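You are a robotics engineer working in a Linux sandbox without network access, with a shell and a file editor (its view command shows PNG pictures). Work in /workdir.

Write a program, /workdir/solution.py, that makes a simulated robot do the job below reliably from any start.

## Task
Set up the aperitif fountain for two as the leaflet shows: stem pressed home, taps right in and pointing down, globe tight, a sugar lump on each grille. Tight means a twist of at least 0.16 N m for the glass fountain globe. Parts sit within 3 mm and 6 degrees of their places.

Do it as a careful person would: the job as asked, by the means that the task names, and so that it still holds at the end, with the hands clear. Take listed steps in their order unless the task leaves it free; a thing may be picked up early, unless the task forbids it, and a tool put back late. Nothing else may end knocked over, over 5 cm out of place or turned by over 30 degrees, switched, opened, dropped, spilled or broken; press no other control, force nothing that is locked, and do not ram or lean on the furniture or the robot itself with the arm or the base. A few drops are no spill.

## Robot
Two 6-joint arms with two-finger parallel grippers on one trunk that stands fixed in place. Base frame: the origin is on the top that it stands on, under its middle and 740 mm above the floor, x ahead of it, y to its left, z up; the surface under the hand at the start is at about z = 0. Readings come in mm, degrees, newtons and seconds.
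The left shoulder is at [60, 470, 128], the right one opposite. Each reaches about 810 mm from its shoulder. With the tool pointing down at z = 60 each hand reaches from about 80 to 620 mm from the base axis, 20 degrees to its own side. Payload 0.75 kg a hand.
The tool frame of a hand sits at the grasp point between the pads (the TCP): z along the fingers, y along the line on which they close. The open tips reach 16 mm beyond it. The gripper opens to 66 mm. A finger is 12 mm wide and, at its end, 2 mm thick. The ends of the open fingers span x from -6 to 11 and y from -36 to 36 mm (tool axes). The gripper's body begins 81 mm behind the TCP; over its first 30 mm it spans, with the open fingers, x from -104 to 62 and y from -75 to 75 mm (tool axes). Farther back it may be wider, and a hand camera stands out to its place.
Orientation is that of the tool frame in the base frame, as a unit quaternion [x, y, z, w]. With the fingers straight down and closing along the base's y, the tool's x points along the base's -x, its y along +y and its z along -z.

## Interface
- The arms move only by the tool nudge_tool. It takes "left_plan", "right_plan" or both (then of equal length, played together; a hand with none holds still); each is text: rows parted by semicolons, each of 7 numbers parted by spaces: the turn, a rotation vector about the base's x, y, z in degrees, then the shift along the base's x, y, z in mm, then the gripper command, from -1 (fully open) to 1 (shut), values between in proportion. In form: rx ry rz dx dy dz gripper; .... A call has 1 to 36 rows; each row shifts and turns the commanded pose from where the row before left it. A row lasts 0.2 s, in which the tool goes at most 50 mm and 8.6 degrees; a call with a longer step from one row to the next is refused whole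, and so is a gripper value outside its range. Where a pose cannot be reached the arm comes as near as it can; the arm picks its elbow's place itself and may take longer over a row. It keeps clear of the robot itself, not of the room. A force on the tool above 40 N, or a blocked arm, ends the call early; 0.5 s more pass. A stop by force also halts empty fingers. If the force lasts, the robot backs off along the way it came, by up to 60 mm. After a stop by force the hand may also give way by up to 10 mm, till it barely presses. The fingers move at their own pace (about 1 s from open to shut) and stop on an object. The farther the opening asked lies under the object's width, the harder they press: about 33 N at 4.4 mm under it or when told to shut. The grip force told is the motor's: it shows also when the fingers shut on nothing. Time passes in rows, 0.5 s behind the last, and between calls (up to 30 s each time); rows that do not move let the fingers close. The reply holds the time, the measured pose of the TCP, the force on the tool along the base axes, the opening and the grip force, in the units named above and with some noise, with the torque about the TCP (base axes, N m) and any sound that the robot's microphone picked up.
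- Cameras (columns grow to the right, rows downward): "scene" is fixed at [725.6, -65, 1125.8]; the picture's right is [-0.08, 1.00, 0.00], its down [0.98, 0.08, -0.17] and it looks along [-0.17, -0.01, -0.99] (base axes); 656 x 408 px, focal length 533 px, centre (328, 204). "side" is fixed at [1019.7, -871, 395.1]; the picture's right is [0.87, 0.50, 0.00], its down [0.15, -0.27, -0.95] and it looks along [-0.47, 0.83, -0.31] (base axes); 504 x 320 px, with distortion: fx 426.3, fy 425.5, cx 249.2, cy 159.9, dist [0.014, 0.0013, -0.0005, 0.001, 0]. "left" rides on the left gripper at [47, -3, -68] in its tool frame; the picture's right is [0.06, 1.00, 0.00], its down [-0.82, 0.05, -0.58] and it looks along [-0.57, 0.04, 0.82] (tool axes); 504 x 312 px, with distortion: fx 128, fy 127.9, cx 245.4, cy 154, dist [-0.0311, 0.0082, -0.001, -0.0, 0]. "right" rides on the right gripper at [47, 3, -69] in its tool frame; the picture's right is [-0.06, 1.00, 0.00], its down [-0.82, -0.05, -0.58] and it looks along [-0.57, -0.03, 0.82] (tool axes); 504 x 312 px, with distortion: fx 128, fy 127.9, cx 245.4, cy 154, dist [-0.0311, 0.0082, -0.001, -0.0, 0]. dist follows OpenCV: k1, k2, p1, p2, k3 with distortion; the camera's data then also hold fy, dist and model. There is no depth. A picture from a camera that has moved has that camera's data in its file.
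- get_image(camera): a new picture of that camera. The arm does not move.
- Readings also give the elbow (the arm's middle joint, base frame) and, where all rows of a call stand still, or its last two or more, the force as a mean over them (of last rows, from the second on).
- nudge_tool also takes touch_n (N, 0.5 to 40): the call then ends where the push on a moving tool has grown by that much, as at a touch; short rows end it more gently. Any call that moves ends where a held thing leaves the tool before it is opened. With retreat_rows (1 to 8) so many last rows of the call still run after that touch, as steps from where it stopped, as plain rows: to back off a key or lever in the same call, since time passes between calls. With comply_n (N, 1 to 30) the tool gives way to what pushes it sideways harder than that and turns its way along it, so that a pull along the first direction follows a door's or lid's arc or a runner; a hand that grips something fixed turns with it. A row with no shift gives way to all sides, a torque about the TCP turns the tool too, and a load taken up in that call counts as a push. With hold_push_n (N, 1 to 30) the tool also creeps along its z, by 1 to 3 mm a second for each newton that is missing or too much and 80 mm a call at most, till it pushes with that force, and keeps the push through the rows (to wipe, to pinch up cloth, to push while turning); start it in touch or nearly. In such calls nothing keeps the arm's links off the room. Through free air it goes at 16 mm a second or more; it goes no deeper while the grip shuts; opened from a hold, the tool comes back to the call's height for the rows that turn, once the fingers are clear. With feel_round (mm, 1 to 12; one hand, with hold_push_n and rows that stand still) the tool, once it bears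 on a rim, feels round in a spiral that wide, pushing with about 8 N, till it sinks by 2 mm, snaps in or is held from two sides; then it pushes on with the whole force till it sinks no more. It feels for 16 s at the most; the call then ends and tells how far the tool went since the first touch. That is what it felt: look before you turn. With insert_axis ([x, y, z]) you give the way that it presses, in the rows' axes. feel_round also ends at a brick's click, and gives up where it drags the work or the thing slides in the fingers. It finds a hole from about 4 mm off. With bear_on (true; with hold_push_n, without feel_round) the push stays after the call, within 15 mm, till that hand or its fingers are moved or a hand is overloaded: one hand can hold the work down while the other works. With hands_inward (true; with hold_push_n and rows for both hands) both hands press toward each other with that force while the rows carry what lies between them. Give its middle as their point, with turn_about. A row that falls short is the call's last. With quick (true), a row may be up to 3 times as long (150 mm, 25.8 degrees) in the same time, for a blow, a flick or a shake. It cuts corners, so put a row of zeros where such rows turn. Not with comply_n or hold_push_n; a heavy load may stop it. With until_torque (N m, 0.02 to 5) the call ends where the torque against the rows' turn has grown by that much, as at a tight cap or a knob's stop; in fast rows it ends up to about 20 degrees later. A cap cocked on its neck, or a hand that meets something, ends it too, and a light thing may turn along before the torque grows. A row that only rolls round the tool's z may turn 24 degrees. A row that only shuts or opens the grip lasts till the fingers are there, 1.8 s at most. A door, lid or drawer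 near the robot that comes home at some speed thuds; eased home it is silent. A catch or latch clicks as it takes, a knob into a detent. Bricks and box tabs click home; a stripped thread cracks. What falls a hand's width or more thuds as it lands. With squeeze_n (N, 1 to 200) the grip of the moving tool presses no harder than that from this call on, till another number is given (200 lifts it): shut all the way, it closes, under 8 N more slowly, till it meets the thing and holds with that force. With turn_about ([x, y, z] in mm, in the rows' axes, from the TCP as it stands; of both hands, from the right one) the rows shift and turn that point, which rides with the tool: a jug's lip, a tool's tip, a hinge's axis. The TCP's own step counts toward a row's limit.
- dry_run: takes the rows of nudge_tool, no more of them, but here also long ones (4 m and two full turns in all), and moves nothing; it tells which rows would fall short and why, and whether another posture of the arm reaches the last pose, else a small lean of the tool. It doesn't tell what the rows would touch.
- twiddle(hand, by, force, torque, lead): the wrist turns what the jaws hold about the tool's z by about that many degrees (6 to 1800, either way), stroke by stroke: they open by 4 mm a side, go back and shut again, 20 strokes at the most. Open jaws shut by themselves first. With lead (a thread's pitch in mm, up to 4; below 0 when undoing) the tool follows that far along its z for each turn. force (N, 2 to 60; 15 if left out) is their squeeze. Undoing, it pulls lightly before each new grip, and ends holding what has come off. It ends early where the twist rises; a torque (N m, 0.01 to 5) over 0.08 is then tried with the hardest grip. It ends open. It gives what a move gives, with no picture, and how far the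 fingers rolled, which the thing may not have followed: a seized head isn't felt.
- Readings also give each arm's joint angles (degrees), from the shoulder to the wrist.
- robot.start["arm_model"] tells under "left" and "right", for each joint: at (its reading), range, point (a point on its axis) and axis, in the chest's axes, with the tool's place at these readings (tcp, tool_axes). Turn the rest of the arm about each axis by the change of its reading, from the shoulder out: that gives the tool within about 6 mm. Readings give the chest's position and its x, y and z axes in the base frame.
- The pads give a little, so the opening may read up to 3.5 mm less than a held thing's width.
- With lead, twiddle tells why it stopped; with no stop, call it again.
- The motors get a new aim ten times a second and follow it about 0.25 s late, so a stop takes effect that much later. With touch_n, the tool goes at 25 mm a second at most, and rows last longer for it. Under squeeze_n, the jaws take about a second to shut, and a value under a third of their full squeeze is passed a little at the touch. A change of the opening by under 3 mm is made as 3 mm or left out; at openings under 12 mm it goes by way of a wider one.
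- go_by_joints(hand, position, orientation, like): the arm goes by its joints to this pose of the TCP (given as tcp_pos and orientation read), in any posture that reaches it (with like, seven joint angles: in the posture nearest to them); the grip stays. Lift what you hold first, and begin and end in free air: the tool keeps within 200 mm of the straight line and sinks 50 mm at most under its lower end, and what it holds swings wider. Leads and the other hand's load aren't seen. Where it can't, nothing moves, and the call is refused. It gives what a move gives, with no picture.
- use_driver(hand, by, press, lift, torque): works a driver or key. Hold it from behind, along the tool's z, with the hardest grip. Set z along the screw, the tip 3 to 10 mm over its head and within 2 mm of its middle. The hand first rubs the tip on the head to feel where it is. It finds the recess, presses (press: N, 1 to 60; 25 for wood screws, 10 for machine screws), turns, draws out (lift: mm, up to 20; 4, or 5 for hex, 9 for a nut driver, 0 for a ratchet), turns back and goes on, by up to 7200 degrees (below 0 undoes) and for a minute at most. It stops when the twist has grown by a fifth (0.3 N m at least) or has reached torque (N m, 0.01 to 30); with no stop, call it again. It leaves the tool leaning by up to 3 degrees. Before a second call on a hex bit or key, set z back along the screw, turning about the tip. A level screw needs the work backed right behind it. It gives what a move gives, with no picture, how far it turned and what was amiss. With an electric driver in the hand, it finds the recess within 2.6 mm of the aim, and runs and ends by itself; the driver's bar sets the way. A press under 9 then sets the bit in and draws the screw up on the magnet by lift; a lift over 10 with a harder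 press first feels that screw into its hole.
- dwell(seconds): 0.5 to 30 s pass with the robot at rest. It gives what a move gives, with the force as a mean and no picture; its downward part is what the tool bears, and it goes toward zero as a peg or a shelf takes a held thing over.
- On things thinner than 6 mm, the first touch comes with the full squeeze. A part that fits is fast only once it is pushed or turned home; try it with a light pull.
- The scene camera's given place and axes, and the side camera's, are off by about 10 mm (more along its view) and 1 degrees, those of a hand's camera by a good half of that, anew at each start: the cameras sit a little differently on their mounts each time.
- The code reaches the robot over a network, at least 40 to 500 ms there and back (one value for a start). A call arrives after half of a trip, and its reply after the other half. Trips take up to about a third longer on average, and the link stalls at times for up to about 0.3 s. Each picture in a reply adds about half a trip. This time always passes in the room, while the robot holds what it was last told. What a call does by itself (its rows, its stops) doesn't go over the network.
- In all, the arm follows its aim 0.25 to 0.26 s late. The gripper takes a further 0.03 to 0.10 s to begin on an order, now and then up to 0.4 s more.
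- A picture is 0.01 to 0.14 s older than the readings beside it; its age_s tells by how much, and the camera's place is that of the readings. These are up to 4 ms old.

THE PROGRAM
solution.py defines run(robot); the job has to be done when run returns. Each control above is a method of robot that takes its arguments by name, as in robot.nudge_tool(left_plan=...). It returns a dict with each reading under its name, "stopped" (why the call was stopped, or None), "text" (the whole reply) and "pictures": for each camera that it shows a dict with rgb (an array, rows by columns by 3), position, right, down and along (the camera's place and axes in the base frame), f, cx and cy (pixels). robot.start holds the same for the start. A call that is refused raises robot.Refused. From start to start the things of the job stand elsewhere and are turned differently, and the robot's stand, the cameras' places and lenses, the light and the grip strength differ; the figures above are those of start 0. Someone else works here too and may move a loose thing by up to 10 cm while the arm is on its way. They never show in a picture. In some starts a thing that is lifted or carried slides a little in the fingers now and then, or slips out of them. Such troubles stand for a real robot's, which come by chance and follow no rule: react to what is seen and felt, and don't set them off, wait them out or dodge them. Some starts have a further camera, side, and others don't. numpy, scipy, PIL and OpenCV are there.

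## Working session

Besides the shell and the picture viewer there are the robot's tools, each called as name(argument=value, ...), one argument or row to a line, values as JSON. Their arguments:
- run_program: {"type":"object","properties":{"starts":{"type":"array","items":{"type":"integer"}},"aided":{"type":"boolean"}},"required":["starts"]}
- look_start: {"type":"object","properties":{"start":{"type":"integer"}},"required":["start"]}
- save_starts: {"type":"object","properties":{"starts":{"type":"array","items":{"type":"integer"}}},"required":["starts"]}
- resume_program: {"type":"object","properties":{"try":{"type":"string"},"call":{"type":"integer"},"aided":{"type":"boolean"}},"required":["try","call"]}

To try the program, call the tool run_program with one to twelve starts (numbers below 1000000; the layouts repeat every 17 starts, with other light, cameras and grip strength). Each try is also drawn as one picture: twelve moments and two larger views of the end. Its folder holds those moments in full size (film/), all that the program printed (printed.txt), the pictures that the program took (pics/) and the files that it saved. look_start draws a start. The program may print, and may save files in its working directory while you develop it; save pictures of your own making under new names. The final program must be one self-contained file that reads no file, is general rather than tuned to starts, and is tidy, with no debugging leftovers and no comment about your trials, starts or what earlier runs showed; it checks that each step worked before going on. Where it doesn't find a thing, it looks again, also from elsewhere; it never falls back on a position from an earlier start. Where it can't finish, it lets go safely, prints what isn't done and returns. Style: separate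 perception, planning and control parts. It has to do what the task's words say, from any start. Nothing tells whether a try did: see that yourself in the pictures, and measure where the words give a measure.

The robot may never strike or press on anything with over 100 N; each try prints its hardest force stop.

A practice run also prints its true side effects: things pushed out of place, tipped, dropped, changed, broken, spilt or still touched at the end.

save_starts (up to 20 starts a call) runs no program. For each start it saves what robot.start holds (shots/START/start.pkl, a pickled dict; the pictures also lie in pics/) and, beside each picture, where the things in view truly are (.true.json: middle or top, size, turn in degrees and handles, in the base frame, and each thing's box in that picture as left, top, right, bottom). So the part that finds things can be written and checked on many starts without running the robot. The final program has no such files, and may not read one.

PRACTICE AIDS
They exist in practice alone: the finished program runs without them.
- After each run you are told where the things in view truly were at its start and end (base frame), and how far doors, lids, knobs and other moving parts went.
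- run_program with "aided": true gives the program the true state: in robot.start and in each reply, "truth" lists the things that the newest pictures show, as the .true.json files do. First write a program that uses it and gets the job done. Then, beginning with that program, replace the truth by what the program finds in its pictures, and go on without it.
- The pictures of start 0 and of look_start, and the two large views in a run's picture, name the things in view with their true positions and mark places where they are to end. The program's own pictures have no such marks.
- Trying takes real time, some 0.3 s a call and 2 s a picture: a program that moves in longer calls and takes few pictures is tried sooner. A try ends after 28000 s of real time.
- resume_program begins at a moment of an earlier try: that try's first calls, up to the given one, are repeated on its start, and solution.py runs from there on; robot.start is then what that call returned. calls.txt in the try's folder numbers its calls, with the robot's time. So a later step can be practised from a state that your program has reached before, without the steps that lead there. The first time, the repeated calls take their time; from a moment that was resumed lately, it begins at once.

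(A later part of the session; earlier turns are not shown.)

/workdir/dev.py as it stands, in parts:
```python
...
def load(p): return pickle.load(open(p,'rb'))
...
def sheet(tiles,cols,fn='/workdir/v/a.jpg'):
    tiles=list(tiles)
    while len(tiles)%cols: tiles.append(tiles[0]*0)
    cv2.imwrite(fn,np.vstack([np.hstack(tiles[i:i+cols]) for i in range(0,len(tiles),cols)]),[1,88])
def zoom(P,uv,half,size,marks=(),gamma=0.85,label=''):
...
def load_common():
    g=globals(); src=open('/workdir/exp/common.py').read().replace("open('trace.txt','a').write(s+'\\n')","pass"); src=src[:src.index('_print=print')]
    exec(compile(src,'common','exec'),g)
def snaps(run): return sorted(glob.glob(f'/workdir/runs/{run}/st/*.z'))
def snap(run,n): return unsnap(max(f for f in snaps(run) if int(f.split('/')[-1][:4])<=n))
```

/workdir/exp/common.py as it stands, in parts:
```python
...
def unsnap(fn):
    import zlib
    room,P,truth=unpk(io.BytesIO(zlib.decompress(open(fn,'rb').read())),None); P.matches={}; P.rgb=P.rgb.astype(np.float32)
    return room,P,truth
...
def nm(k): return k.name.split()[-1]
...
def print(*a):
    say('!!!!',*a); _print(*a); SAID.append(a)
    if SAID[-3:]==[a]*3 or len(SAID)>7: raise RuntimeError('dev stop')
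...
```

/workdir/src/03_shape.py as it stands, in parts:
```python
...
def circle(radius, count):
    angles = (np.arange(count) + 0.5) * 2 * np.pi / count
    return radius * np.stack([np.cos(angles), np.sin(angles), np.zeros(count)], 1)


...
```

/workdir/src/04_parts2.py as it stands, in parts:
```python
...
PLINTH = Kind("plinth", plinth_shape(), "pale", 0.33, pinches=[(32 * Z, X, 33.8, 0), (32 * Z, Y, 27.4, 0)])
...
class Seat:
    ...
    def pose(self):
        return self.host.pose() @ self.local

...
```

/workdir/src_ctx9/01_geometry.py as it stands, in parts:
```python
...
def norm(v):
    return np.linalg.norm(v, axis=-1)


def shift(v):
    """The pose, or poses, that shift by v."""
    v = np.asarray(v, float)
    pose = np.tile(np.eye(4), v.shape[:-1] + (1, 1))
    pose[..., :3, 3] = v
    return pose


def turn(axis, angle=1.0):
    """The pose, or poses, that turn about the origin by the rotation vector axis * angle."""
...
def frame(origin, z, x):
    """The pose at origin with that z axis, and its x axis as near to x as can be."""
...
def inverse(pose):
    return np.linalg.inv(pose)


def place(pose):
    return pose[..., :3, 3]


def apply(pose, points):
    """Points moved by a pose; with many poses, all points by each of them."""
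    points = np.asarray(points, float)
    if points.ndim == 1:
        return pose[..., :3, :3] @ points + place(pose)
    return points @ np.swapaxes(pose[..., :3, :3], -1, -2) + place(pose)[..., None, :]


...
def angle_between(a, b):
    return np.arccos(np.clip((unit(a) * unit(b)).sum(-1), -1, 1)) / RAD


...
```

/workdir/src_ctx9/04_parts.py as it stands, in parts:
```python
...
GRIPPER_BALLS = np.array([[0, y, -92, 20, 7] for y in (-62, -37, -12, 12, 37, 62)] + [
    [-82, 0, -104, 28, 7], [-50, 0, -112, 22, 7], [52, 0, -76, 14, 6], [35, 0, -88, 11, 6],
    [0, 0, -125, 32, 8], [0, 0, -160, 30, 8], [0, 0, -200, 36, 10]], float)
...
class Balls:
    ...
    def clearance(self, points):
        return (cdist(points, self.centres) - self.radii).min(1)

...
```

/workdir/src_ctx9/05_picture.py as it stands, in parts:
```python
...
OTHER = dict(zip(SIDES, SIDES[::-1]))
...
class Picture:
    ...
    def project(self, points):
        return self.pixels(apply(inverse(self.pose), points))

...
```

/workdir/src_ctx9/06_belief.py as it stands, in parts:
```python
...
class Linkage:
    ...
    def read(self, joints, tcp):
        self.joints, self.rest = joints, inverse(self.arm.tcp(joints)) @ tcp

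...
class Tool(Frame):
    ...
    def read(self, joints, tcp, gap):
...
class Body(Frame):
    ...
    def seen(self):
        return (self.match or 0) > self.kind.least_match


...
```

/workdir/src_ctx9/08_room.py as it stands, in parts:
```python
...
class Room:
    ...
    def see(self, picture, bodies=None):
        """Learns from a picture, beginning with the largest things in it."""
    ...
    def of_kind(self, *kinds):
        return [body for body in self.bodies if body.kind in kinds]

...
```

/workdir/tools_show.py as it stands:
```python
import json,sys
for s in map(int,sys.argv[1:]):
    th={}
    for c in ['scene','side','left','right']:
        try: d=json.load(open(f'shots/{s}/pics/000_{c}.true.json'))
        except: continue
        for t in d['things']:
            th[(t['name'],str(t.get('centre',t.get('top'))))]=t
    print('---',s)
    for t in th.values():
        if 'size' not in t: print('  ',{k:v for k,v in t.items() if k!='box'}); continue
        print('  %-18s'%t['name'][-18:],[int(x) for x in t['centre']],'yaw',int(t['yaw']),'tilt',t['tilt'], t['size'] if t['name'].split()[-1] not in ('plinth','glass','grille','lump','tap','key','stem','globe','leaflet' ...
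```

```bash
cd /workdir; grep -n "" runs/027_start6/trace.txt | sed -n '/choose stem/,/recover/p' | tail -22 | cut -c1-200; cat src/10_grasp.py | sed -n 1,135p
```

```text
128:    glide 110 l miss [ 1.   1.  -4.8 -0.2  0.3  0.2] push 0.00 F [-0.3  0.3 -5.5] T [-0.05 -0.07  0.  ] gap 14.00 sur [ 0.24 -1.58 -0.41 -0.47 -0.46  0.47]
129:  look 111 left board:0.57 plinth:0.76 stem:0.64 globe:0.55 glass:0.42 (1.1s)
130:  look 112 right board:0.77 board:0.78 plinth:0.60 stem:0.61 glass:0.48 (1.3s)
131:  measured 112 [525.0, 75.0, 122.0] 30.00 0 est [530.17  79.74 122.97] 31.25 0.34
132:    settle 115 l 0.5 [-0.5  0.3 -1.3  0.  -0.2  0. ]
133:    glide 116 l miss [-0.3  0.2 -1.2  0.1  0.2  0. ] push 0.00 F [-4.5  2.4 -1.3] T [0.15 0.05 0.08] gap 14.00 sur [ 0.15  0.96 -0.49 -0.02  0.21  0.19]
134:    glide 117 l miss [ 0.2 -0.1  2.1 -0.2  0.3 -0. ] push 0.00 F [-5.2  2.3  0.2] T [0.16 0.08 0.04] gap 14.00 sur [ 0.16  1.12 -0.35  0.09  0.23 -0.65]
135:    glide 118 l miss [ 0.2 -0.2 -3.1  0.1  0.4  0. ] push 1.50 F [ 1.4 -0.6 -1.3] T [ 0.   -0.05  0.03] gap 14.00 sur [ 0.1   0.62  0.43  0.09  0.06 -0.26]
136:  pressed 118 left -1.46 push 1.50 
137:    glide 119 l miss [ 0.6 -0.2 -1.6 -0.   0.2 -0. ] push 0.00 F [ 0.2  0.8 -2.8] T [ 0.15 -0.04  0.06] gap 14.00 sur [ 0.17  0.7   0.54  0.05  0.14 -0.26]
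138:    glide 120 l miss [-0.2 -0.1 -1.  -0.1  0.1  0. ] push 0.00 F [ 0.3  0.7 -1.4] T [0.16 0.   0.05] gap 14.00 sur [ 0.14  0.79  0.38 -0.02  0.09 -0.14]
139:    glide 121 l miss [ 0.9  0.4  3.1 -0.6  0.3 -0.1] push 0.00 F [-8.6  3.7  4.5] T [1.09 0.5  0.36] gap 14.00 sur [-0.06  1.01 -0.11  0.02 -0.19 -0.78]
140:    glide 122 l miss [ 0.1 -0.3  2.2 -0.3  0.2 -0.3] push 5.00 F [ 1.9 -1.8  8.5] T [1.16 0.42 0.04] gap 14.00 sur [ 0.23  0.01  0.66  0.08 -0.45 -0.72]
141:    glide 123 l miss [ 0.5 -0.2  3.  -0.3  0.2 -0.1] push 5.00 F [ 1.   1.1 13.5] T [ 2.11  0.67 -0.19] gap 14.00 sur [ 0.14  1.09  0.61  0.2  -0.21 -0.77]
142:    glide 124 l miss [ 0.5 -0.7  2.6 -0.1  0.1  0. ] push 10.00 F [-2.   1.4 17. ] T [1.81 0.68 0.  ] gap 14.00 sur [ 0.13  1.19  0.56  0.2   0.06 -0.6 ]
143:    glide 125 l miss [ 0.6 -1.1  2.5  0.2  0.1  0.3] push 15.00 F [-0.2 -1.4 20.4] T [ 1.    0.45 -0.11] gap 14.00 sur [-0.32  1.29  0.46  0.11  0.74 -0.56]
144:    glide 126 l miss [ 1.  -1.4  2.8  0.3  0.2  0.4] push 20.00 F [-2.6 -1.  24.4] T [0.89 0.55 0.22] gap 14.00 sur [-0.34  1.45  0.35 -0.19  1.1  -0.57]
145:    glide 127 l miss [ 1.3 -2.   2.6  0.7  0.2  0.5] push 25.00 F [-0.8 -2.8 29.2] T [0.93 0.52 0.14] gap 14.00 sur [-0.44  1.46  0.47  0.09  1.52 -0.68]
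146:  # 128 ['heard: snap', 'stops so far: 1, the hardest at 42 N', 'stopped in row 4 (left hand): the force on the tool passed its limit at 42 N (the readings are from after the stop); the commanded 
147:    glide 128 l miss [ 1.5 -3.8  1.1  1.7 -0.1  0.7] push 30.00 F [0.6 0.6 5. ] T [ 1.88  0.44 -0.03] gap 12.20 sur [-0.04 -2.06 -0.9   2.87  3.67  0.17]
148:!!!! Trouble: what the left hand pressed came loose in its fingers.
149:== checkpoint 128 recover


PAD_X = 2.0         # the middle of the pads along the tool's x
HOVER = 19.0        # how far before the mouth of its seat a carried part first stops
BACK_OFF = 38.0     # how far behind a grip the open hand begins and ends


def opening_for(width, taking=True):
    return min(width + (15 if taking else 8), Tool.OPEN)


@functools.cache
def grips(kind):
    """The ways to take a thing: TCP poses in its axes, the widths held, the pinches' middles, and costs."""
    turns = (turn(Z, [0, 180])[:, None] @ turn(Y, np.arange(0, 360, 10))).reshape(-1, 4, 4)
    found = []
    for (middle, axis, width, cost), depth in itertools.product(kind.pinches, (3, 8, 13) if kind is KEY else (3, 7, 11)):
        poses = frame(middle, axis, Z if abs(axis[2]) < 0.7 else X) @ turn(X, 90) @ turns @ shift([-PAD_X, 0, -depth])
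        for gap, back, needed in ((width + 3.5, 0, 0), *((opening_for(width), back, 1.5) for back in (0, 10, 22))):
            balls = gripper_balls(gap)
            room = kind.shape.clearance(apply(poses @ shift(-back * Z), balls[:, :3])) - balls[:, 3]
            poses = poses[np.all(room > needed + (balls[:, 4] > 2) * 3, 1)]
        found.extend((pose, width, middle, cost + (depth - 3) ** 2 / 130) for pose in poses)
    return [np.array(column) for column in zip(*found)]


class Stop:
    """Tool poses at which a thing might be taken or left, each with the ways to and from it."""

    def __init__(self, space, poses, way, taking, watched=None):
        """poses has a row for each grip; way is the thing's shift to or from there, watched a point to keep in view."""
        self.space, self.taking = space, taking
        self.joints = space.postures(np.stack([poses, poses @ shift(-BACK_OFF * Z), shift(way) @ poses]))
        self.costs = np.max(space.strain(self.joints) * np.array([1, 0.7, 0.7])[:, None, None], 0)
        if watched is not None:
            aside = angle_between(apply(inverse(poses), watched) - EYE, GAZE)
            self.costs += np.clip((aside - 36) / 10, 0, 1.5)

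    def best(self, row, width, least_slack=0):
        """The cost and the column of the best pose in a row that keeps clear of everything, or only grazes it."""
        columns = np.argsort(self.costs[row])[:80]
        there, behind, under_way = self.joints[:, row, columns]
        opened = self.space.slack(np.stack([there, (2 * there + behind) / 3, behind]), opening_for(width, self.taking)).min(0)
        slack = np.minimum(opened, self.space.slack(under_way, width))
        tightness = np.square(np.maximum(7 - slack, 0) / 6) + 0.6 * np.maximum(-slack, 0)
        costs = np.where(slack > least_slack, self.costs[row, columns] + tightness, np.inf)
        return costs.min(), columns[costs.argmin()]


@dataclasses.dataclass
class Transfer:
    """How one hand takes a thing to a goal. The thing's axes are first changed to alike ones."""
    cost: float
    side: str = None
    alike: np.ndarray = None
    grip: np.ndarray = None     # the TCP in the thing's axes
    middle: np.ndarray = None   # the point between the pads, in the tool's axes
    width: float = None
    goal: np.ndarray = None
    lift: np.ndarray = None     # the thing's first shift
    detour: bool = False        # whether the goal is only a stop on the way to a seat


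def plan_transfer(space, kind, pose, goals, way, lift=45 * Z, limit=np.inf):
    """The best way for one arm to take a thing from its pose to one of some goals, which it nears from way."""
    poses, widths, middles, costs = grips(kind)
    ends = (goals[:, None] @ kind.alike).reshape(-1, 4, 4)
    take = Stop(space, pose @ kind.alike @ poses[:, None], lift, True)
    leave = Stop(space, ends @ poses[:, None], way, False, apply(goals[0], FITS[kind].tip) if len(goals) == 1 else None)
    least = costs + take.costs.min(1) + leave.costs.min(1)
    best = Transfer(limit)
    for row in np.argsort(least):
        if least[row] >= best.cost - 0.15:
            break
        taking, variant = take.best(row, widths[row], -3.5)
        if costs[row] + taking + leave.costs[row].min() < best.cost:
            leaving, end = leave.best(row, widths[row])
            if costs[row] + taking + leaving < best.cost:
                turned = kind.alike[end % len(kind.alike)]
                best = Transfer(costs[row] + taking + leaving, space.side, kind.alike[variant] @ inverse(turned),
                                turned @ poses[row], apply(inverse(poses[row]), middles[row]), widths[row],
                                goals[end // len(kind.alike)], lift)
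    return best


def plan_either(room, part, pose, goals, way, lift=45 * Z, limit=np.inf):
    """The best transfer of a part from a pose to one of some goals, by either hand."""
    best = Transfer(limit)
    for side in SIDES:
        plan = plan_transfer(Space(room, side, [part], alone=True), part.kind, pose, goals, way, lift, best.cost)
        best = plan if plan.side else best
    return best


def approach(seat):
    return seat.way() * (FITS[seat.kind].depth + HOVER)


def plan_seating(room, part, pose, seat, limit=np.inf):
    return plan_either(room, part, pose, seat.pose()[None], approach(seat), limit=limit)


def plan_leaving(room, side, part, goals, way):
    """The best of some goals for a part as it lies in a hand: the cost, the goal, and the part's alike axes for it."""
    kind, space = part.kind, Space(room, side, alone=True)
    ends = (goals[:, None] @ kind.alike).reshape(-1, 4, 4)
    watched = apply(goals[0], FITS[kind].tip) if len(goals) == 1 else None
    cost, end = Stop(space, (ends @ inverse(part.local))[None], way, False, watched).best(0, space.tool.gap + 1, -1)
    return cost, goals[end // len(kind.alike)], inverse(kind.alike[end % len(kind.alike)])


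def free_spots(room, part):
    """Spots on the table or a board with room for a part, spread over what the arms reach."""
    grid = GRID[::3, ::3]
    grid = grid + Z * room.ground(grid)[..., None]
    free = (grid[..., 0] > 200) & (grid[..., 0] < room.front - 60)
    free &= cv2.morphologyEx(grid[..., 2], cv2.MORPH_GRADIENT, disc(1)) == 0
    for shape, pose in room.clutter + [(body.shape, body.pose()) for body in room.bodies if body is not part and body.known]:
        for height in (7, 35):
            free[free] = shape.clearance(apply(inverse(pose), grid[free] + height * Z)) > 6
    roomy = 3 * CELL * cv2.distanceTransform(free.astype(np.uint8), cv2.DIST_L2, 5) - part.shape.radius
    merit = np.minimum(roomy, 40) + 3 * np.minimum(roomy, 8)
    spots = []
    for x, y, side in [(*wish, side) for wish in ((450, 330), (370, 130), (340, 30), (520, 200), (340, 250)) for side in (1, -1)]:
        spots.append(grid.reshape(-1, 3)[(merit - norm(grid - [x, side * y, 0]) / 5).argmax()])
        merit[norm(grid - spots[-1]) < 45] = -np.inf
    return np.array(spots)


def plan_laying_down(room, side, part):
    """A pose on a free spot for a held part, firmly lying if that can be, and the part's alike axes for it."""
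    spots = shift(free_spots(room, part))[:, None]
    for ups in (part.kind.rests, part.kind.ups, [part.pose()[2, :3]]):
        goals = (spots @ lying_poses(part.kind, 20, ups)).reshape(-1, 4, 4)
        cost, goal, alike = plan_leaving(room, side, part, goals, 25 * Z)
```

```bash
cd /workdir; ls runs/027_start6 runs/027_start6/film; sed -n '/choose stem/,/recover/p' runs/027_start6/trace.txt | grep -v "glide\|look" | cut -c1-200; python3 - <<'E'
import cv2,numpy as np
a=[cv2.imread('/workdir/runs/027_start6/ov/%s.jpg'%n) for n in ('0111_left','0112_right')]
cv2.imwrite('/workdir/v/a.jpg',cv2.resize(np.vstack(a),None,fx=.8,fy=.8))
E
```

```text
runs/027_start6:
calls.txt
ck
film
film.png
log.pkl
ov
pics
printed.txt
solution.py
st
trace.txt

runs/027_start6/film:
00_0s.png
01_55s.png
02_127s.png
03_179s.png
04_255s.png
05_362s.png
06_553s.png
07_796s.png
08_948s.png
09_1090s.png
10_1284s.png
11_1457s.png
choose stem left cost 0.87 width 14.40 tilt 89.92 xup 1.00
    travel 32 l q [ 19.  -6. 133. -19.  46.  -5.] miss [-0.5  0.7  1.7 -0.2 -0.5 -0. ]
    settle 36 l 0.4 [ 0.3  0.2 -0.1  0.  -0.   0.1]
    settle 37 l 1.3 [ 0.1  0.3 -1.3  0.1  0.2 -0.1]
    jaws 38 (0, 200) gap 14.40 grip 23.60
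lifted 40 stem [-0.2 -1.3  0.9 -0.2 -0.  -0.3] 0.57 [375.0, 410.0, 60.0] -129.00 95 est [377.28 414.62  61.14] -129.29 94.96
    travel 41 l q [ 27.  36.  92. 116.  60.  47.] miss [-1.9 -0.3 -1.1 -0.1  0.5 -0.4]
    travel 44 r q [ 60.  40.  81. -97.  28.  78.] miss 
  measured 46 [522.0, 74.0, 130.0] 29.00 0 est [527.09  76.86 131.32] 30.99 0.28
    settle 49 l 0.5 [-0.6 -1.   0.9  0.5 -0.2  0.8]
  measured 51 [524.0, 74.0, 127.0] 30.00 0 est [529.36  76.7  128.58] 31.84 0.48
    settle 55 l 0.4 [-0.  -0.2 -0.  -0.   0.1  0.2]
  pressed 62 left 4.14 push 4.50 
  measured 66 [524.0, 74.0, 119.0] 30.00 1 est [529.2   76.26 120.85] 31.42 1.42
    settle 68 l 0.6 [-0.1 -0.5  0.4  0.3 -0.3  0.2]
  pressed 75 left 4.55 push 4.50 
  measured 79 [524.0, 74.0, 119.0] 30.00 1 est [529.3   77.   120.78] 31.34 1.30
    settle 81 l 0.4 [ 0.2  0.4  0.3 -0.3 -0.1 -0.3]
  pressed 86 left 3.95 push 4.50 
  measured 90 [525.0, 74.0, 119.0] 30.00 1 est [529.17  76.91 120.27] 31.51 1.27
    settle 92 l 0.5 [-0.1 -0.3 -0.6  0.3  0.2  0.3]
  pressed 97 left 4.99 push 4.50 
    travel 100 r q [  34.   48.   51.   48.   60. -137.] miss 
  measured 102 [524.0, 76.0, 121.0] 30.00 1 est [529.4   79.02 121.82] 31.00 1.04
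    settle 103 l 0.2 [-0.3  0.1 -0.5 -0.1 -0.2  0. ]
  pressed 108 left 5.38 push 4.50 
  measured 112 [525.0, 75.0, 122.0] 30.00 0 est [530.17  79.74 122.97] 31.25 0.34
    settle 115 l 0.5 [-0.5  0.3 -1.3  0.  -0.2  0. ]
  pressed 118 left -1.46 push 1.50 
  # 128 ['heard: snap', 'stops so far: 1, the hardest at 42 N', 'stopped in row 4 (left hand): the force on the tool passed its limit at 42 N (the readings are from after the stop); the commanded pose
!!!! Trouble: what the left hand pressed came loose in its fingers.
== checkpoint 128 recover
```

View /workdir/v/a.jpg

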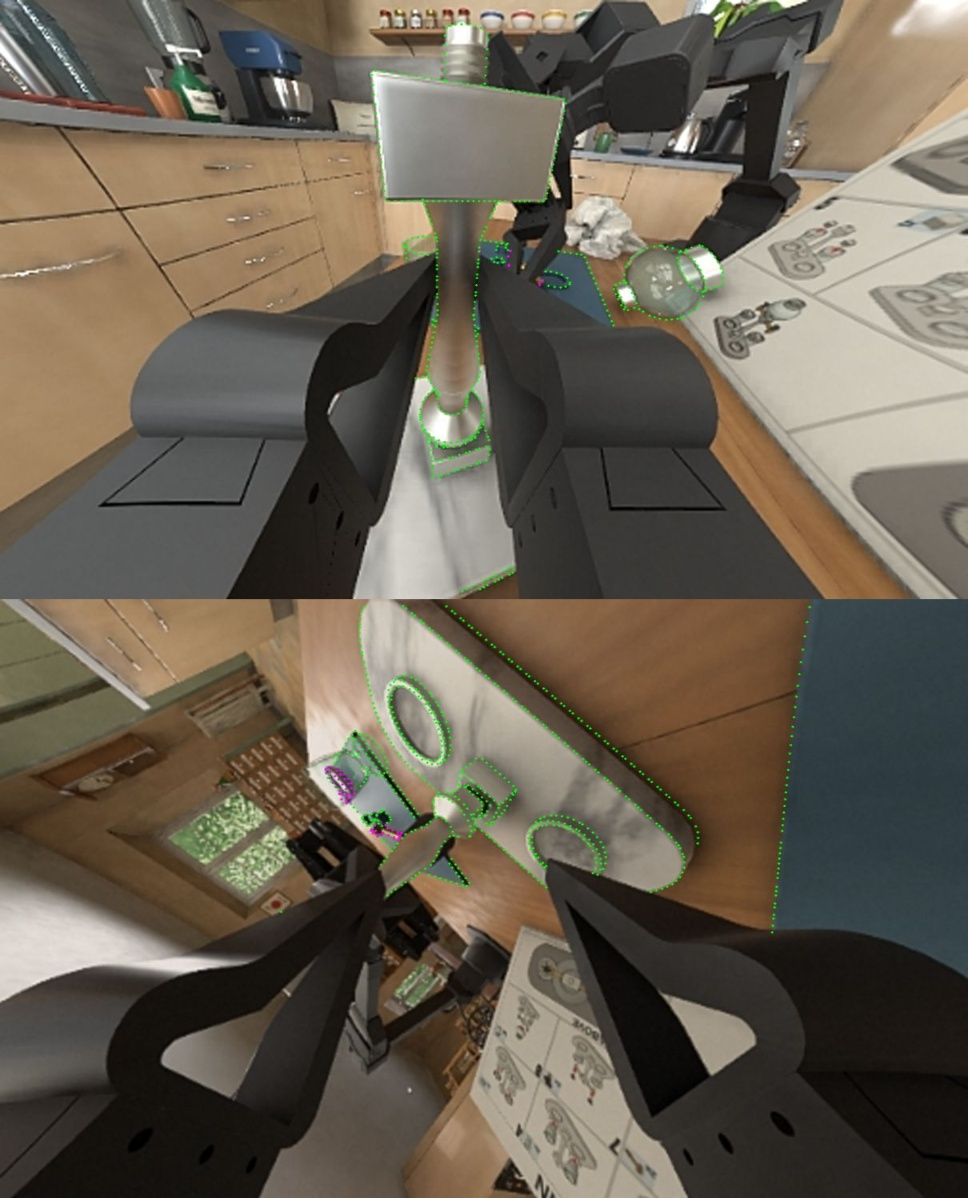

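```bash
cd /workdir; sed -n 1,75p src/09_space.py; python3 tools_show.py 6 | cut -c1-150; grep -n "^12[0-9] " runs/027_start6/calls.txt | cut -c1-80 | head -12
```

```text
# ======================================================================================
# Planning
# ======================================================================================

class Space:
    """Where one arm is free to go, as the room is believed to be now. Joint angles are the true ones."""

    def __init__(self, room, side, ignored=(), alone=False):
        self.side, self.tool = side, room.tools[side]
        self.arm = copy.copy(self.tool.parent.arm)
        self.arm.shoulder = apply(self.tool.parent.stand, self.arm.shoulder)
        self.joints = self.tool.parent.joints + self.tool.parent.offsets
        self.load = np.zeros((0, 5))
        self.obstacles = room.clutter + room.suspect
        for body in room.bodies:
            if body.parent is self.tool:
                self.carry(body.kind, body.local)
            elif body not in ignored and body.known:
                self.obstacles.append((body.shape, body.pose()))
        if not alone:
            self.obstacles.append(room.arm_as_balls(OTHER[side], gripper_balls(room.tools[OTHER[side]].gap)))

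    def carry(self, kind, pose_in_tool):
        self.load = np.column_stack([apply(pose_in_tool, kind.balls[:, :3]), kind.balls[:, 3:]])

    def postures(self, poses):
        """The joint angles for tool poses, well away from limits and singularities; else NaN."""
        joints = self.arm.solve(poses)[0]
        good = np.all((joints > self.arm.limits[:, 0] + 9) & (joints < self.arm.limits[:, 1] - 9), -1)
        return np.where((good & (joints[..., 2] > 31) & (joints[..., 4] > 17))[..., None], joints, np.nan)

    @staticmethod
    def strain(joints):
        """A cost that grows toward a stretched elbow, a straight wrist and the ends of the rolls."""
        def under(value, comfortable, span):
            return np.square(np.maximum(comfortable - value, 0) / span)

        rolls = under(-np.abs(joints[..., 3]), -110, 50) + under(-np.abs(joints[..., 5]), -140, 30)
        return np.nan_to_num(under(joints[..., 2], 58, 20) + under(joints[..., 4], 38, 16) + rolls, nan=np.inf)

    def slack(self, joints, gap, loaded=False, most=40.0):
        """How much room the arm has beyond its margins, in each of many postures."""
        flat = np.reshape(joints, (-1, 6))
        result, reached = np.full(len(flat), -np.inf), np.flatnonzero(~np.isnan(flat[:, 0]))
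        at_tool = np.vstack([gripper_balls(gap), self.load]) if loaded else gripper_balls(gap)
        for chunk in np.array_split(reached, 1 + len(reached) // 400) if len(reached) else ():
            centres, radii, margins = arm_balls(self.arm, flat[chunk], at_tool)
            keep_off = np.broadcast_to(radii + margins, centres.shape[:-1])
            off_its_base = norm((centres - self.arm.shoulder)[..., :2]) - np.where(np.arange(len(radii))[::-1] < len(at_tool), 90, -np.inf)
            free = np.minimum(np.minimum(centres[..., 2], off_its_base) - keep_off, most)
            for shape, pose in self.obstacles:
                near = norm(centres - apply(pose, shape.middle)) - shape.radius - keep_off < free
                if near.any():
                    room = shape.clearance(apply(inverse(pose), centres[near])) - keep_off[near]
                    free[near] = np.minimum(free[near], room)
            result[chunk] = free.min(1)
        return result.reshape(np.shape(joints)[:-1])

    def _passable(self, starts, ends, gap, wanted):
        """Whether straight joint moves keep clear; wanted gives the slack needed for each TCP place."""
        count = int(np.clip(np.abs(ends - starts).max() / 2.5, 4, 45))
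        path = starts + np.linspace(0, 1, count + 1)[1:, None, None] * (ends - starts)
        return np.all(self.slack(path, gap, True, 25) >= wanted(place(self.arm.tcp(path))), 0)

    def route(self, goal, gap):
        """Postures, straight between which the arm and its load get to the goal; None if there are none."""
        ends = np.array([self.joints, goal])
        places, slacks = place(self.arm.tcp(ends)), self.slack(ends, gap, True) - 2
        random = np.random.default_rng(0)
        for comfort, growth in ((22, 0.25), (9, 0.1)):
            def wanted(tcp):
                return np.minimum(comfort, (slacks + growth * norm(tcp[..., None, :] - places)).min(-1))

--- 6
  le fountain plinth [546, 57, 19] yaw 6 tilt 0 
  aperitif glass     [599, -79, 49] yaw 176 tilt 0 
  sugar grille       [603, -251, 16] yaw 53 tilt 0 
  sugar lump         [608, -339, 14] yaw 15 tilt 0 
  brass fountain tap [492, -205, 18] yaw -44 tilt 15 
  black tap key      [505, -285, 23] yaw -143 tilt 0 
  aperitif glass     [603, 259, 46] yaw 69 tilt 16 
  sugar grille       [621, 448, 16] yaw -24 tilt 0 
  sugar lump         [603, 528, 14] yaw 116 tilt 0 
  brass fountain tap [503, 395, 18] yaw 45 tilt 15 
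  black tap key      [441, 488, 23] yaw -16 tilt 0 
  fountain stem      [377, 409, 19] yaw -129 tilt 95 
  ass fountain globe [315, -177, 44] yaw 114 tilt 55 
  f fountain leaflet [186, -1, 133] yaw 89 tilt 0 
   {'name': 'striped t-shirt', 'centre': [326.0, -476.0, 31.0], 'corners': [[229.0, -440.0, 17.0], [318.0, -587.0, 49.0], [425.0, -450.0, 13.0], [351.
  with fountain stem [510, 428, 15] yaw 86 tilt 0 
120:120 229.7 s nudge_tool
121:121 231.1 s nudge_tool
122:122 232.4 s nudge_tool
123:123 233.8 s nudge_tool
124:124 234.9 s nudge_tool
125:125 236.1 s nudge_tool
126:126 237.5 s nudge_tool
127:127 238.9 s nudge_tool
128:128 240.3 s nudge_tool
129:129 241.5 s nudge_tool
```

View /workdir/runs/027_start6/film/04_255s.png

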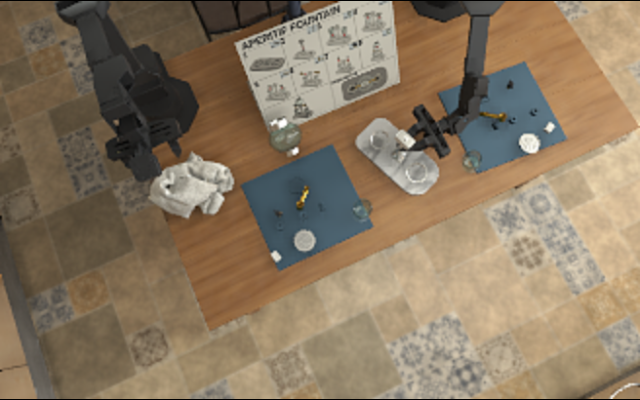

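```bash
cd /workdir; grep -n -B2 -A32 "^def gripper_balls\|^GRIPPER_BALLS\|^def arm_balls" src/04_parts.py src/02_arm.py | cut -d- -f3- | cut -c1-190 | head -90; cat v/pr1.txt | tail -4 | cut -c1-200;  cat v/pr2.txt | tail -4| cut -c1-200
```

```text
UPPER_ARM_BALLS = np.array([[0, y, z, 30, 11] for y in (-26, 26) for z in np.linspace(90, 306, 7)])
FOREARM_BALLS = np.array([[0, 0, z, 34, 15] for z in np.linspace(45, 261, 7)])
62, -37, -12, 12, 37, 62)] + [
    [-82, 0, -104, 28, 7], [-50, 0, -112, 22, 7], [52, 0, -76, 14, 6], [35, 0, -88, 11, 6],
    [0, 0, -125, 32, 8], [0, 0, -160, 30, 8], [0, 0, -200, 36, 10]], float)
FINGER_BALLS = np.array([
    [-0.4, 1.2, 14, 2, 0.8], [5.4, 1.2, 14, 2, 0.8], [-1, 2, 10, 3, 0.8], [5, 2, 10, 3, 0.8],
    [-2, 3.2, 5, 4, 0.8], [5.5, 3.2, 5, 4, 0.8], [-4, 5.8, -3, 5.2, 1], [6, 5.8, -3, 5.2, 1],
    [-6, 9.5, -15, 7.5, 1.5], [6.5, 9.5, -15, 7.5, 1.5], [-9, 13.5, -30, 10, 2], [7, 13.5, -30, 10, 2],
    [-16, 17, -49, 12, 3], [0, 17, -49, 12, 3], [15, 17, -49, 12, 3], [-9, 17, -69, 13, 3], [9, 17, -69, 13, 3]])


src/04_parts.py:42:def gripper_balls(gap):
    fingers = [(FINGER_BALLS + [0, gap / 2, 0, 0, 0]) * [1, side, 1, 1, 1] for side in (1, -1)]
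    return np.vstack([GRIPPER_BALLS, *fingers])


src/04_parts.py:47:def arm_balls(arm, joints, at_tool):
    """Centres, radii and margins of balls that cover an arm, and of those given in its tool's axes."""
    links = arm.links(joints)
    groups = ((links[1], UPPER_ARM_BALLS), (links[2], FOREARM_BALLS), (links[-1], at_tool))
    return np.concatenate([apply(link, balls[:, :3]) for link, balls in groups], -2), *np.vstack([b for _, b in groups])[:, 3:].T


class Balls:
    """Balls in the room, which can be in the way like a shape."""

    def __init__(self, centres, radii):
        self.centres, self.radii = centres, radii
        self.middle = centres.mean(0)
        self.radius = (norm(centres - self.middle) + radii).max()

    @property
    def corners(self):
        return self.centres[:, None] + self.radii[:, None, None] * SPOKES

    def clearance(self, points):
        return (cdist(points, self.centres) - self.radii).min(1)

    def hides(self, eye, points, slack=0.0):
        rays, centres = points - eye, self.centres - eye
        reach, lengths = rays @ centres.T, (rays * rays).sum(1)[:, None]
        share = np.clip(reach / lengths, 0, 1)
        return ((centres * centres).sum(1) - 2 * share * reach + share ** 2 * lengths < (self.radii - slack) ** 2).any(1)


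def leaning(angle):
    return turn(Y, angle)[:3, 2]


8 1 pl(458,67,31)* ste:l0.8 gla:l0.0 gla:r0.0 gri:l0.4 gri:r0.6 lum:l2.0 lum:r2.2 tap:r0.1 tap:l1.2 key:l0.5 key:r1.1 glo:r0.2 sweep 114/66 20s
8 -1 pl(458,67,31)* ste:l0.1 gla:l0.0 gla:r0.0 gri:r0.6 gri:l1.8 lum:r2.2 lum:l2.9 tap:r0.1 tap:l1.2 key:l0.5 key:r1.1 glo:r0.2 sweep 114/66 15s
10 1 pl(486,-31,-73)* ste:l1.7 gla:r0.0 gla:l0.0 gri:l0.4 gri:r0.6 lum:l1.5 lum:r1.9 tap:DETOUR(0.0) tap:r0.0 tap:r2.8 key:r0.4 key:l1.2 glo:r0.0 sweep 72/84 360s
10 -1 pl(486,-31,-73)* ste:l0.7 gla:r0.0 gla:l0.0 gri:r0.6 gri:l0.9 lum:l1.5 lum:r1.9 tap:l0.0 tap:r2.0 key:r0.4 key:l1.2 glo:r0.0 sweep 72/84 30s
13 1 pl(450,-16,-50)* stem:DETOUR(2.8) ste:l1.9 gla:r0.0 gla:l0.0 gri:l0.6 gri:r0.6 lump:DETOUR(3.8) lum:l1.7 lump:DETOUR(4.2) lum:r2.4 tap:l0.1 tap:r0.2 key:r0.7 key:l1.1 glo:r0.1 sweep 66/102 187s
13 -1 pl(450,-16,-50)* ste:l5.4 gla:r0.0 gla:l0.0 gri:r0.6 gri:l1.2 lum:l1.9 lum:r2.5 tap:l0.1 tap:r0.2 key:r0.7 key:l1.1 glo:r0.1 sweep 66/102 21s
15 1 pl(472,-13,94) ste:l3.8 gla:l0.0 gla:r0.0 gri:r0.6 gri:l0.6 lum:l1.5 lum:r1.7 tap:l0.1 tap:r0.2 key:r0.5 key:l1.1 glo:r0.0 sweep 96/78 20s
15 -1 pl(472,-13,94) ste:l1.9 gla:l0.0 gla:r0.0 gri:r0.6 gri:l0.6 lum:l1.5 lum:r1.7 tap:l0.1 tap:r0.2 key:r0.5 key:l1.1 glo:r0.0 sweep 96/78 19s
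```

```bash
cd /workdir; export OMP_NUM_THREADS=1; cat > gb.py <<'E'
exec(open('/workdir/dev.py').read()); load_common()
C=[]
for run in ('027_start0','027_start3','027_start4','027_start6'):
  for f in snaps(run):
    if 'scene' in f: continue
    room,P,T=unsnap(f); P.pose=room.cameras[P.camera].pose(); t=room.tools[OTHER[P.camera]].pose()
    c=apply(t,np.array([-60,0,-130.])); d=c-place(P.pose)
    if angle_between(d,P.pose[:3,2])<50 and norm(d)<400: C.append((abs(d@t[:3,1])/norm(d),norm(d),f))
C.sort(reverse=True); tiles=[]; seen=[]
for s,d,f in C:
    if any(abs(s-a)<0.01 and abs(d-b)<10 for a,b in seen): continue
    seen.append((s,d)); print(s,d,f)
    room,P,T=unsnap(f); P.pose=room.cameras[P.camera].pose(); t=room.tools[OTHER[P.camera]].pose()
    c=apply(t,np.array([-40,0,-120.])); marks=[]
    for b in GRIPPER_BALLS:
        m=apply(t,b[:3]); marks.append((P.project(apply(frame(m,m-place(P.pose),t[:3,2]),circle(b[3],30))),(0,0,255)))
    g=np.array([[x,0,z] for x in range(-140,61,20) for z in range(-220,1,20)],float); marks.append((P.project(apply(t,g)),(0,255,0)))
    tiles.append(zoom(P,P.project(c),P.focal[0]*170/d,460,marks,gamma=.55,label=f[-25:]))
    if len(tiles)==6: break
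sheet(tiles,3)
E
python3 gb.py
```

```text
0.836516355504979 163.3335994788321 /workdir/runs/027_start3/st/0332_right.z
0.7733962718221998 178.00941836299492 /workdir/runs/027_start3/st/0344_right.z
0.7270503099287476 274.174422161976 /workdir/runs/027_start3/st/0239_right.z
0.6922732151362027 283.40543215625337 /workdir/runs/027_start3/st/0261_right.z
0.6386329580313715 235.66205269553217 /workdir/runs/027_start4/st/0029_right.z
0.6236943612130931 233.01007674510768 /workdir/runs/027_start6/st/0051_right.z
```

View /workdir/v/a.jpg

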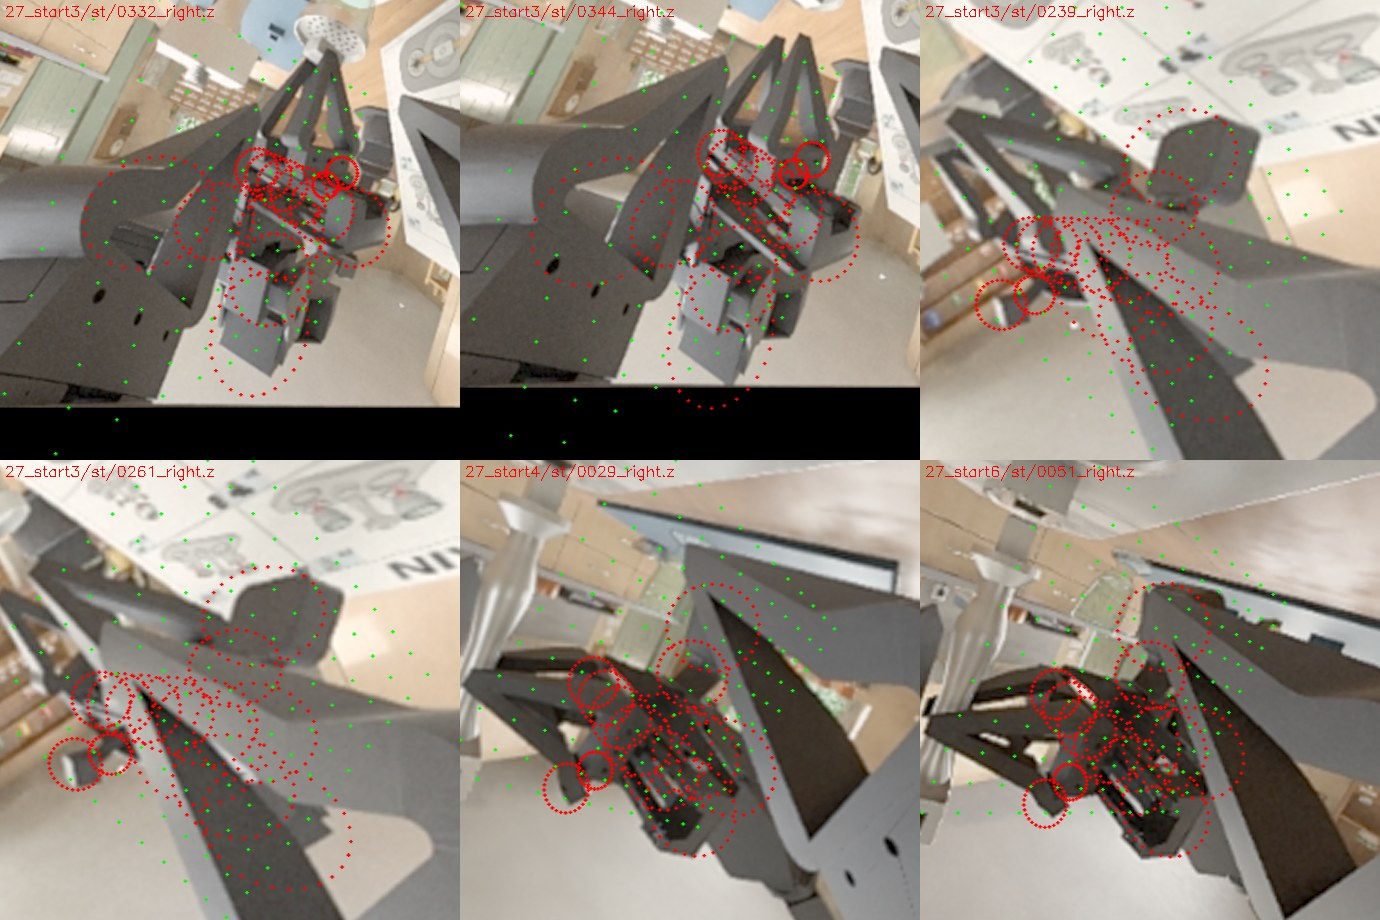

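```bash
cd /workdir; export OMP_NUM_THREADS=1; cat > gb2.py <<'E'
exec(open('/workdir/dev.py').read()); load_common()
if not os.path.exists('v/gb.pkl'):
  C=[]
  for run in ('027_start0','027_start3','027_start4','027_start6','025_start0','025_start3','026_start3','026_start4'):
   for f in snaps(run):
    if 'scene' in f: continue
    try: room,P,T=unsnap(f)
    except Exception: continue
    P.pose=room.cameras[P.camera].pose(); t=room.tools[OTHER[P.camera]].pose()
    c=apply(t,np.array([-90,0,-116.])); d=c-place(P.pose); uv=P.project(c)
    if angle_between(d,P.pose[:3,2])<58 and norm(d)<330 and 30<uv[1]<280 and not (uv[1]>135 and abs(uv[0]-245)>25): C.append((abs(d@t[:3,1])/norm(d),norm(d),f,P,t))
  C.sort(reverse=True,key=lambda c:c[0]); pickle.dump([(s,d,f,P.__dict__,t) for s,d,f,P,t in C],open('v/gb.pkl','wb'))
tiles=[]; seen=[]
B=shift([float(sys.argv[1]),0,float(sys.argv[2])])@turn(Y,float(sys.argv[3])); hx,hy,hz=[float(x) for x in sys.argv[4:7]]
E=[]
for a in range(3):
  for s1 in (-1,1):
    for s2 in (-1,1):
      for u in np.linspace(-1,1,10): E.append(np.roll([u,s1,s2],a)*[hx,hy,hz])
E=apply(B,np.array(E))
for s,d,f,D,t in load('v/gb.pkl'):
    if any(abs(s-a)<0.03 and abs(d-b)<15 for a,b in seen): continue
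    seen.append((s,d)); P=object.__new__(Picture); P.__dict__.update(D)
    tiles.append(zoom(P,P.project(apply(t,place(B))),P.focal[0]*70/d,340,[(P.project(apply(t,E)),(0,0,255))],gamma=.55,label='%.2f %.0f %s'%(s,d,f[-20:-7])))
    if len(tiles)==12: break
sheet(tiles,4)
E
python3 gb2.py -88 -117 25 21 21 11.5
```

```text
(no output)
```

View /workdir/v/a.jpg

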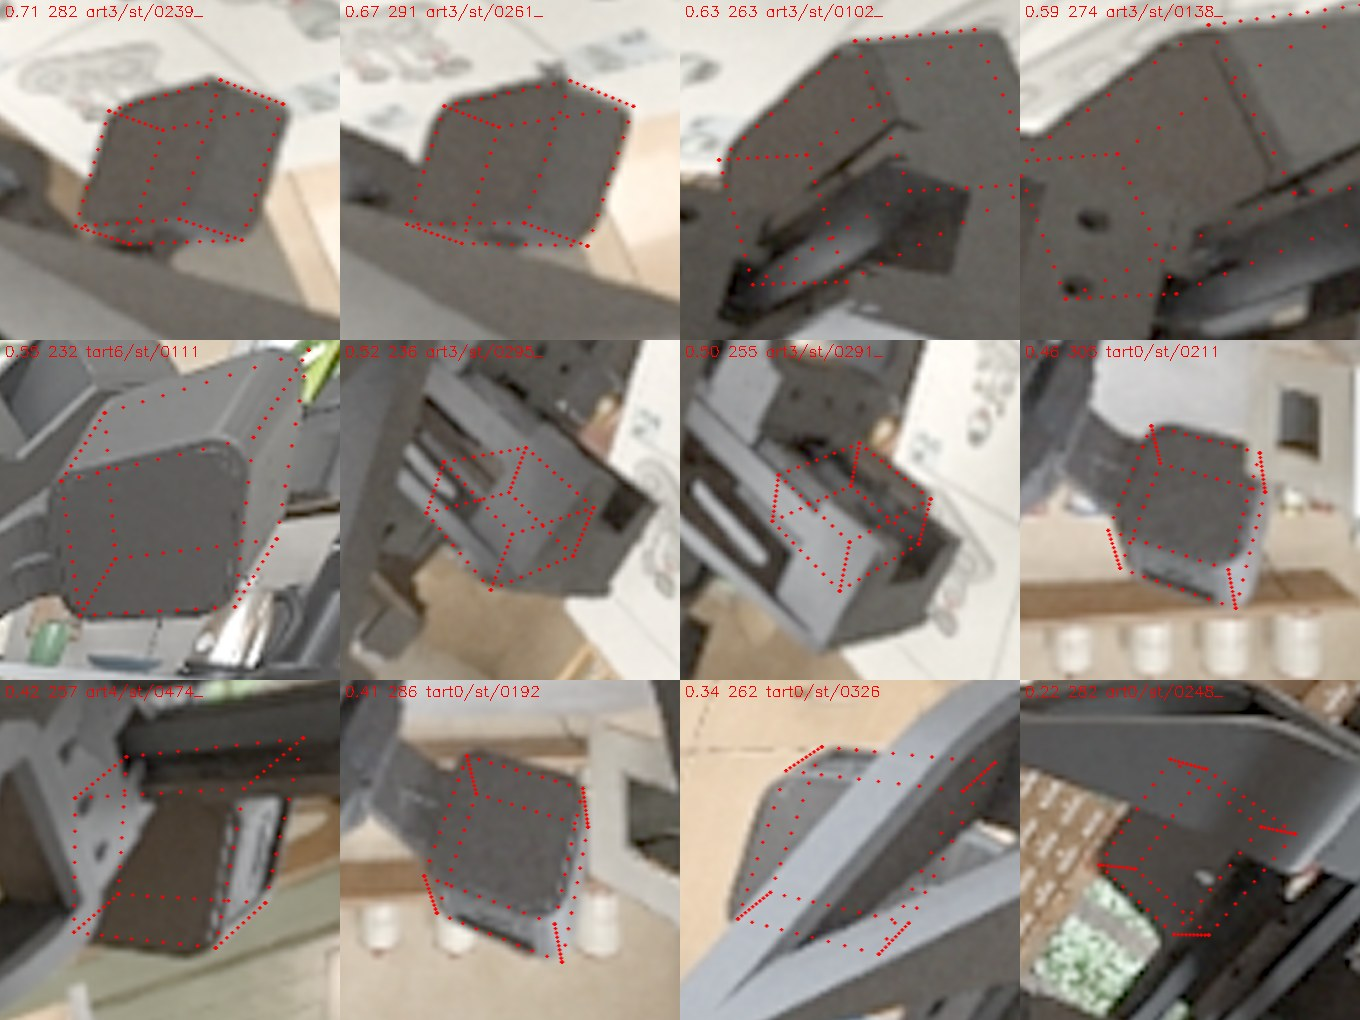

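```bash
cd /workdir; export OMP_NUM_THREADS=1; cat > gb3.py <<'E'
exec(open('/workdir/dev.py').read()); load_common()
run='027_start6'; L=load('/workdir/runs/%s/log.pkl'%run); room,P,T=snap(run,112); room.see(P)
B=shift([-88,0,-117])@turn(Y,25); E=apply(B,np.array(list(itertools.product((-21,0,21),(-21,0,21),(-11.5,11.5)))))
for n,name,k,r in L:
    if 112<n<=128 and name!='get_image':
        room.read(r); t=room.tools['left'].pose(); c=apply(t,E)
        print(n,place(t),'z',t[:3,2],'low',c[c[:,2].argmin()],[(nm(b.kind),round(b.shape.clearance(apply(inverse(b.pose()),c)).min(),1)) for b in room.bodies if b.known and b.shape.clearance(apply(inverse(b.pose()),c)).min()<40],r['left_ft_torque'],r['left_contact_force'])
print(room.of_kind(PLINTH)[0].pose())
print([l for l in [r for n,name,k,r in L if n==128][0]['text'].split('\n') if not l.startswith(('left_','right_'))])
E
python3 gb3.py; sed -n 24,34p src/04_parts.py
```

```text
113 [525.45  82.27 140.04] z [ 0.23 -0.97  0.07] low [479.83 185.46  20.51] [('plinth', np.float32(25.8))] [0.13, 0.02, 0.07] [2.7, -1.9, -3.4]
114 [526.62  83.26 139.73] z [ 0.23 -0.97  0.06] low [520.92 196.81  21.03] [('plinth', np.float32(26.8))] [-0.08, -0.02, -0.08] [1.3, -0.5, -4.1]
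115 [525.34  82.66 138.36] z [ 0.23 -0.97  0.06] low [519.63 196.3   19.75] [('plinth', np.float32(26.1))] [-0.05, -0.05, -0.08] [0.7, -0.2, -3.7]
116 [525.57  82.56 135.13] z [ 0.23 -0.97  0.06] low [519.14 196.36  16.7 ] [('plinth', np.float32(26.2))] [0.15, 0.05, 0.08] [-4.5, 2.4, -1.3]
117 [526.07  82.27 135.22] z [ 0.23 -0.97  0.06] low [519.47 195.44  16.21] [('plinth', np.float32(25.3))] [0.16, 0.08, 0.04] [-5.2, 2.3, 0.2]
118 [526.08  82.18 130.19] z [ 0.23 -0.97  0.05] low [519.21 195.95  11.76] [('plinth', np.float32(25.8))] [0.0, -0.05, 0.03] [1.4, -0.6, -1.3]
119 [526.03  82.08 125.62] z [ 0.23 -0.97  0.06] low [519.64 195.6    6.93] [('plinth', np.float32(25.3))] [0.15, -0.04, 0.06] [0.2, 0.8, -2.8]
120 [525.26  82.17 121.64] z [ 0.23 -0.97  0.06] low [518.89 195.63   2.89] [('plinth', np.float32(25.8))] [0.16, 0.0, 0.05] [0.3, 0.7, -1.4]
121 [526.37  82.69 121.77] z [ 0.23 -0.97  0.07] low [519.9  195.01   1.95] [('plinth', np.float32(24.8))] [1.09, 0.5, 0.36] [-8.6, 3.7, 4.5]
122 [525.49  82.04 121.07] z [ 0.23 -0.97  0.06] low [519.66 195.02   1.84] [('plinth', np.float32(24.9))] [1.16, 0.42, 0.04] [1.9, -1.8, 8.5]
123 [525.96  82.08 121.07] z [ 0.23 -0.97  0.06] low [519.67 195.04   1.85] [('plinth', np.float32(24.9))] [2.11, 0.67, -0.19] [1.0, 1.1, 13.5]
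124 [525.97  81.58 120.67] z [ 0.23 -0.97  0.06] low [519.62 195.04   1.92] [('plinth', np.float32(24.9))] [1.81, 0.68, 0.0] [-2.0, 1.4, 17.0]
125 [526.05  81.2  120.16] z [ 0.24 -0.97  0.05] low [519.15 195.23   2.  ] [('plinth', np.float32(25.2))] [1.0, 0.45, -0.11] [-0.2, -1.4, 20.4]
126 [526.46  80.91 119.95] z [ 0.24 -0.97  0.05] low [519.33 195.05   1.91] [('plinth', np.float32(25.0))] [0.89, 0.55, 0.22] [-2.6, -1.0, 24.4]
127 [526.72  80.32 119.56] z [ 0.24 -0.97  0.05] low [519.25 195.28   2.33] [('plinth', np.float32(25.1))] [0.93, 0.52, 0.14] [-0.8, -2.8, 29.2]
128 [526.9   78.53 117.59] z [ 0.24 -0.97  0.03] low [478.92 185.21   2.13] [('plinth', np.float32(24.9))] [1.88, 0.44, -0.03] [0.6, 0.6, 5.0]
[[  0.86  -0.52   0.   527.66]
 [  0.52   0.86  -0.    78.23]
 [  0.     0.     1.     0.28]
 [  0.     0.     0.     1.  ]]
['t: 240.3', "left joints allow a turn about the tool's z of: [210.0, -130.0]", 'chest position: [-0.1, -0.2, 127.9]', 'chest axes: [[1.0, 0.0, 0.0001], [0.0, 1.0, 0.0001], [-0.0001, -0.0001, 1.0]]', 'heard: snap', 'stops so far: 1, the hardest at 42 N', 'stopped in row 4 (left hand): the force on the tool passed its limit at 42 N (the readings are from after the stop); the commanded pose is now the measured one']

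FINGERS = {side: finger_shape(side) for side in (1, -1)}

EYE, GAZE = np.array([47, 0, -68]), unit([-0.57, 0, 0.82])    # about where the camera sits and looks, in tool axes

# Balls that cover the arm's links, the gripper and one finger (y from the pad outward): x, y, z, radius, margin.
UPPER_ARM_BALLS = np.array([[0, y, z, 30, 11] for y in (-26, 26) for z in np.linspace(90, 306, 7)])
FOREARM_BALLS = np.array([[0, 0, z, 34, 15] for z in np.linspace(45, 261, 7)])
GRIPPER_BALLS = np.array([[0, y, -92, 20, 7] for y in (-62, -37, -12, 12, 37, 62)] + [
    [-82, 0, -104, 28, 7], [-50, 0, -112, 22, 7], [52, 0, -76, 14, 6], [35, 0, -88, 11, 6],
    [0, 0, -125, 32, 8], [0, 0, -160, 30, 8], [0, 0, -200, 36, 10]], float)
```

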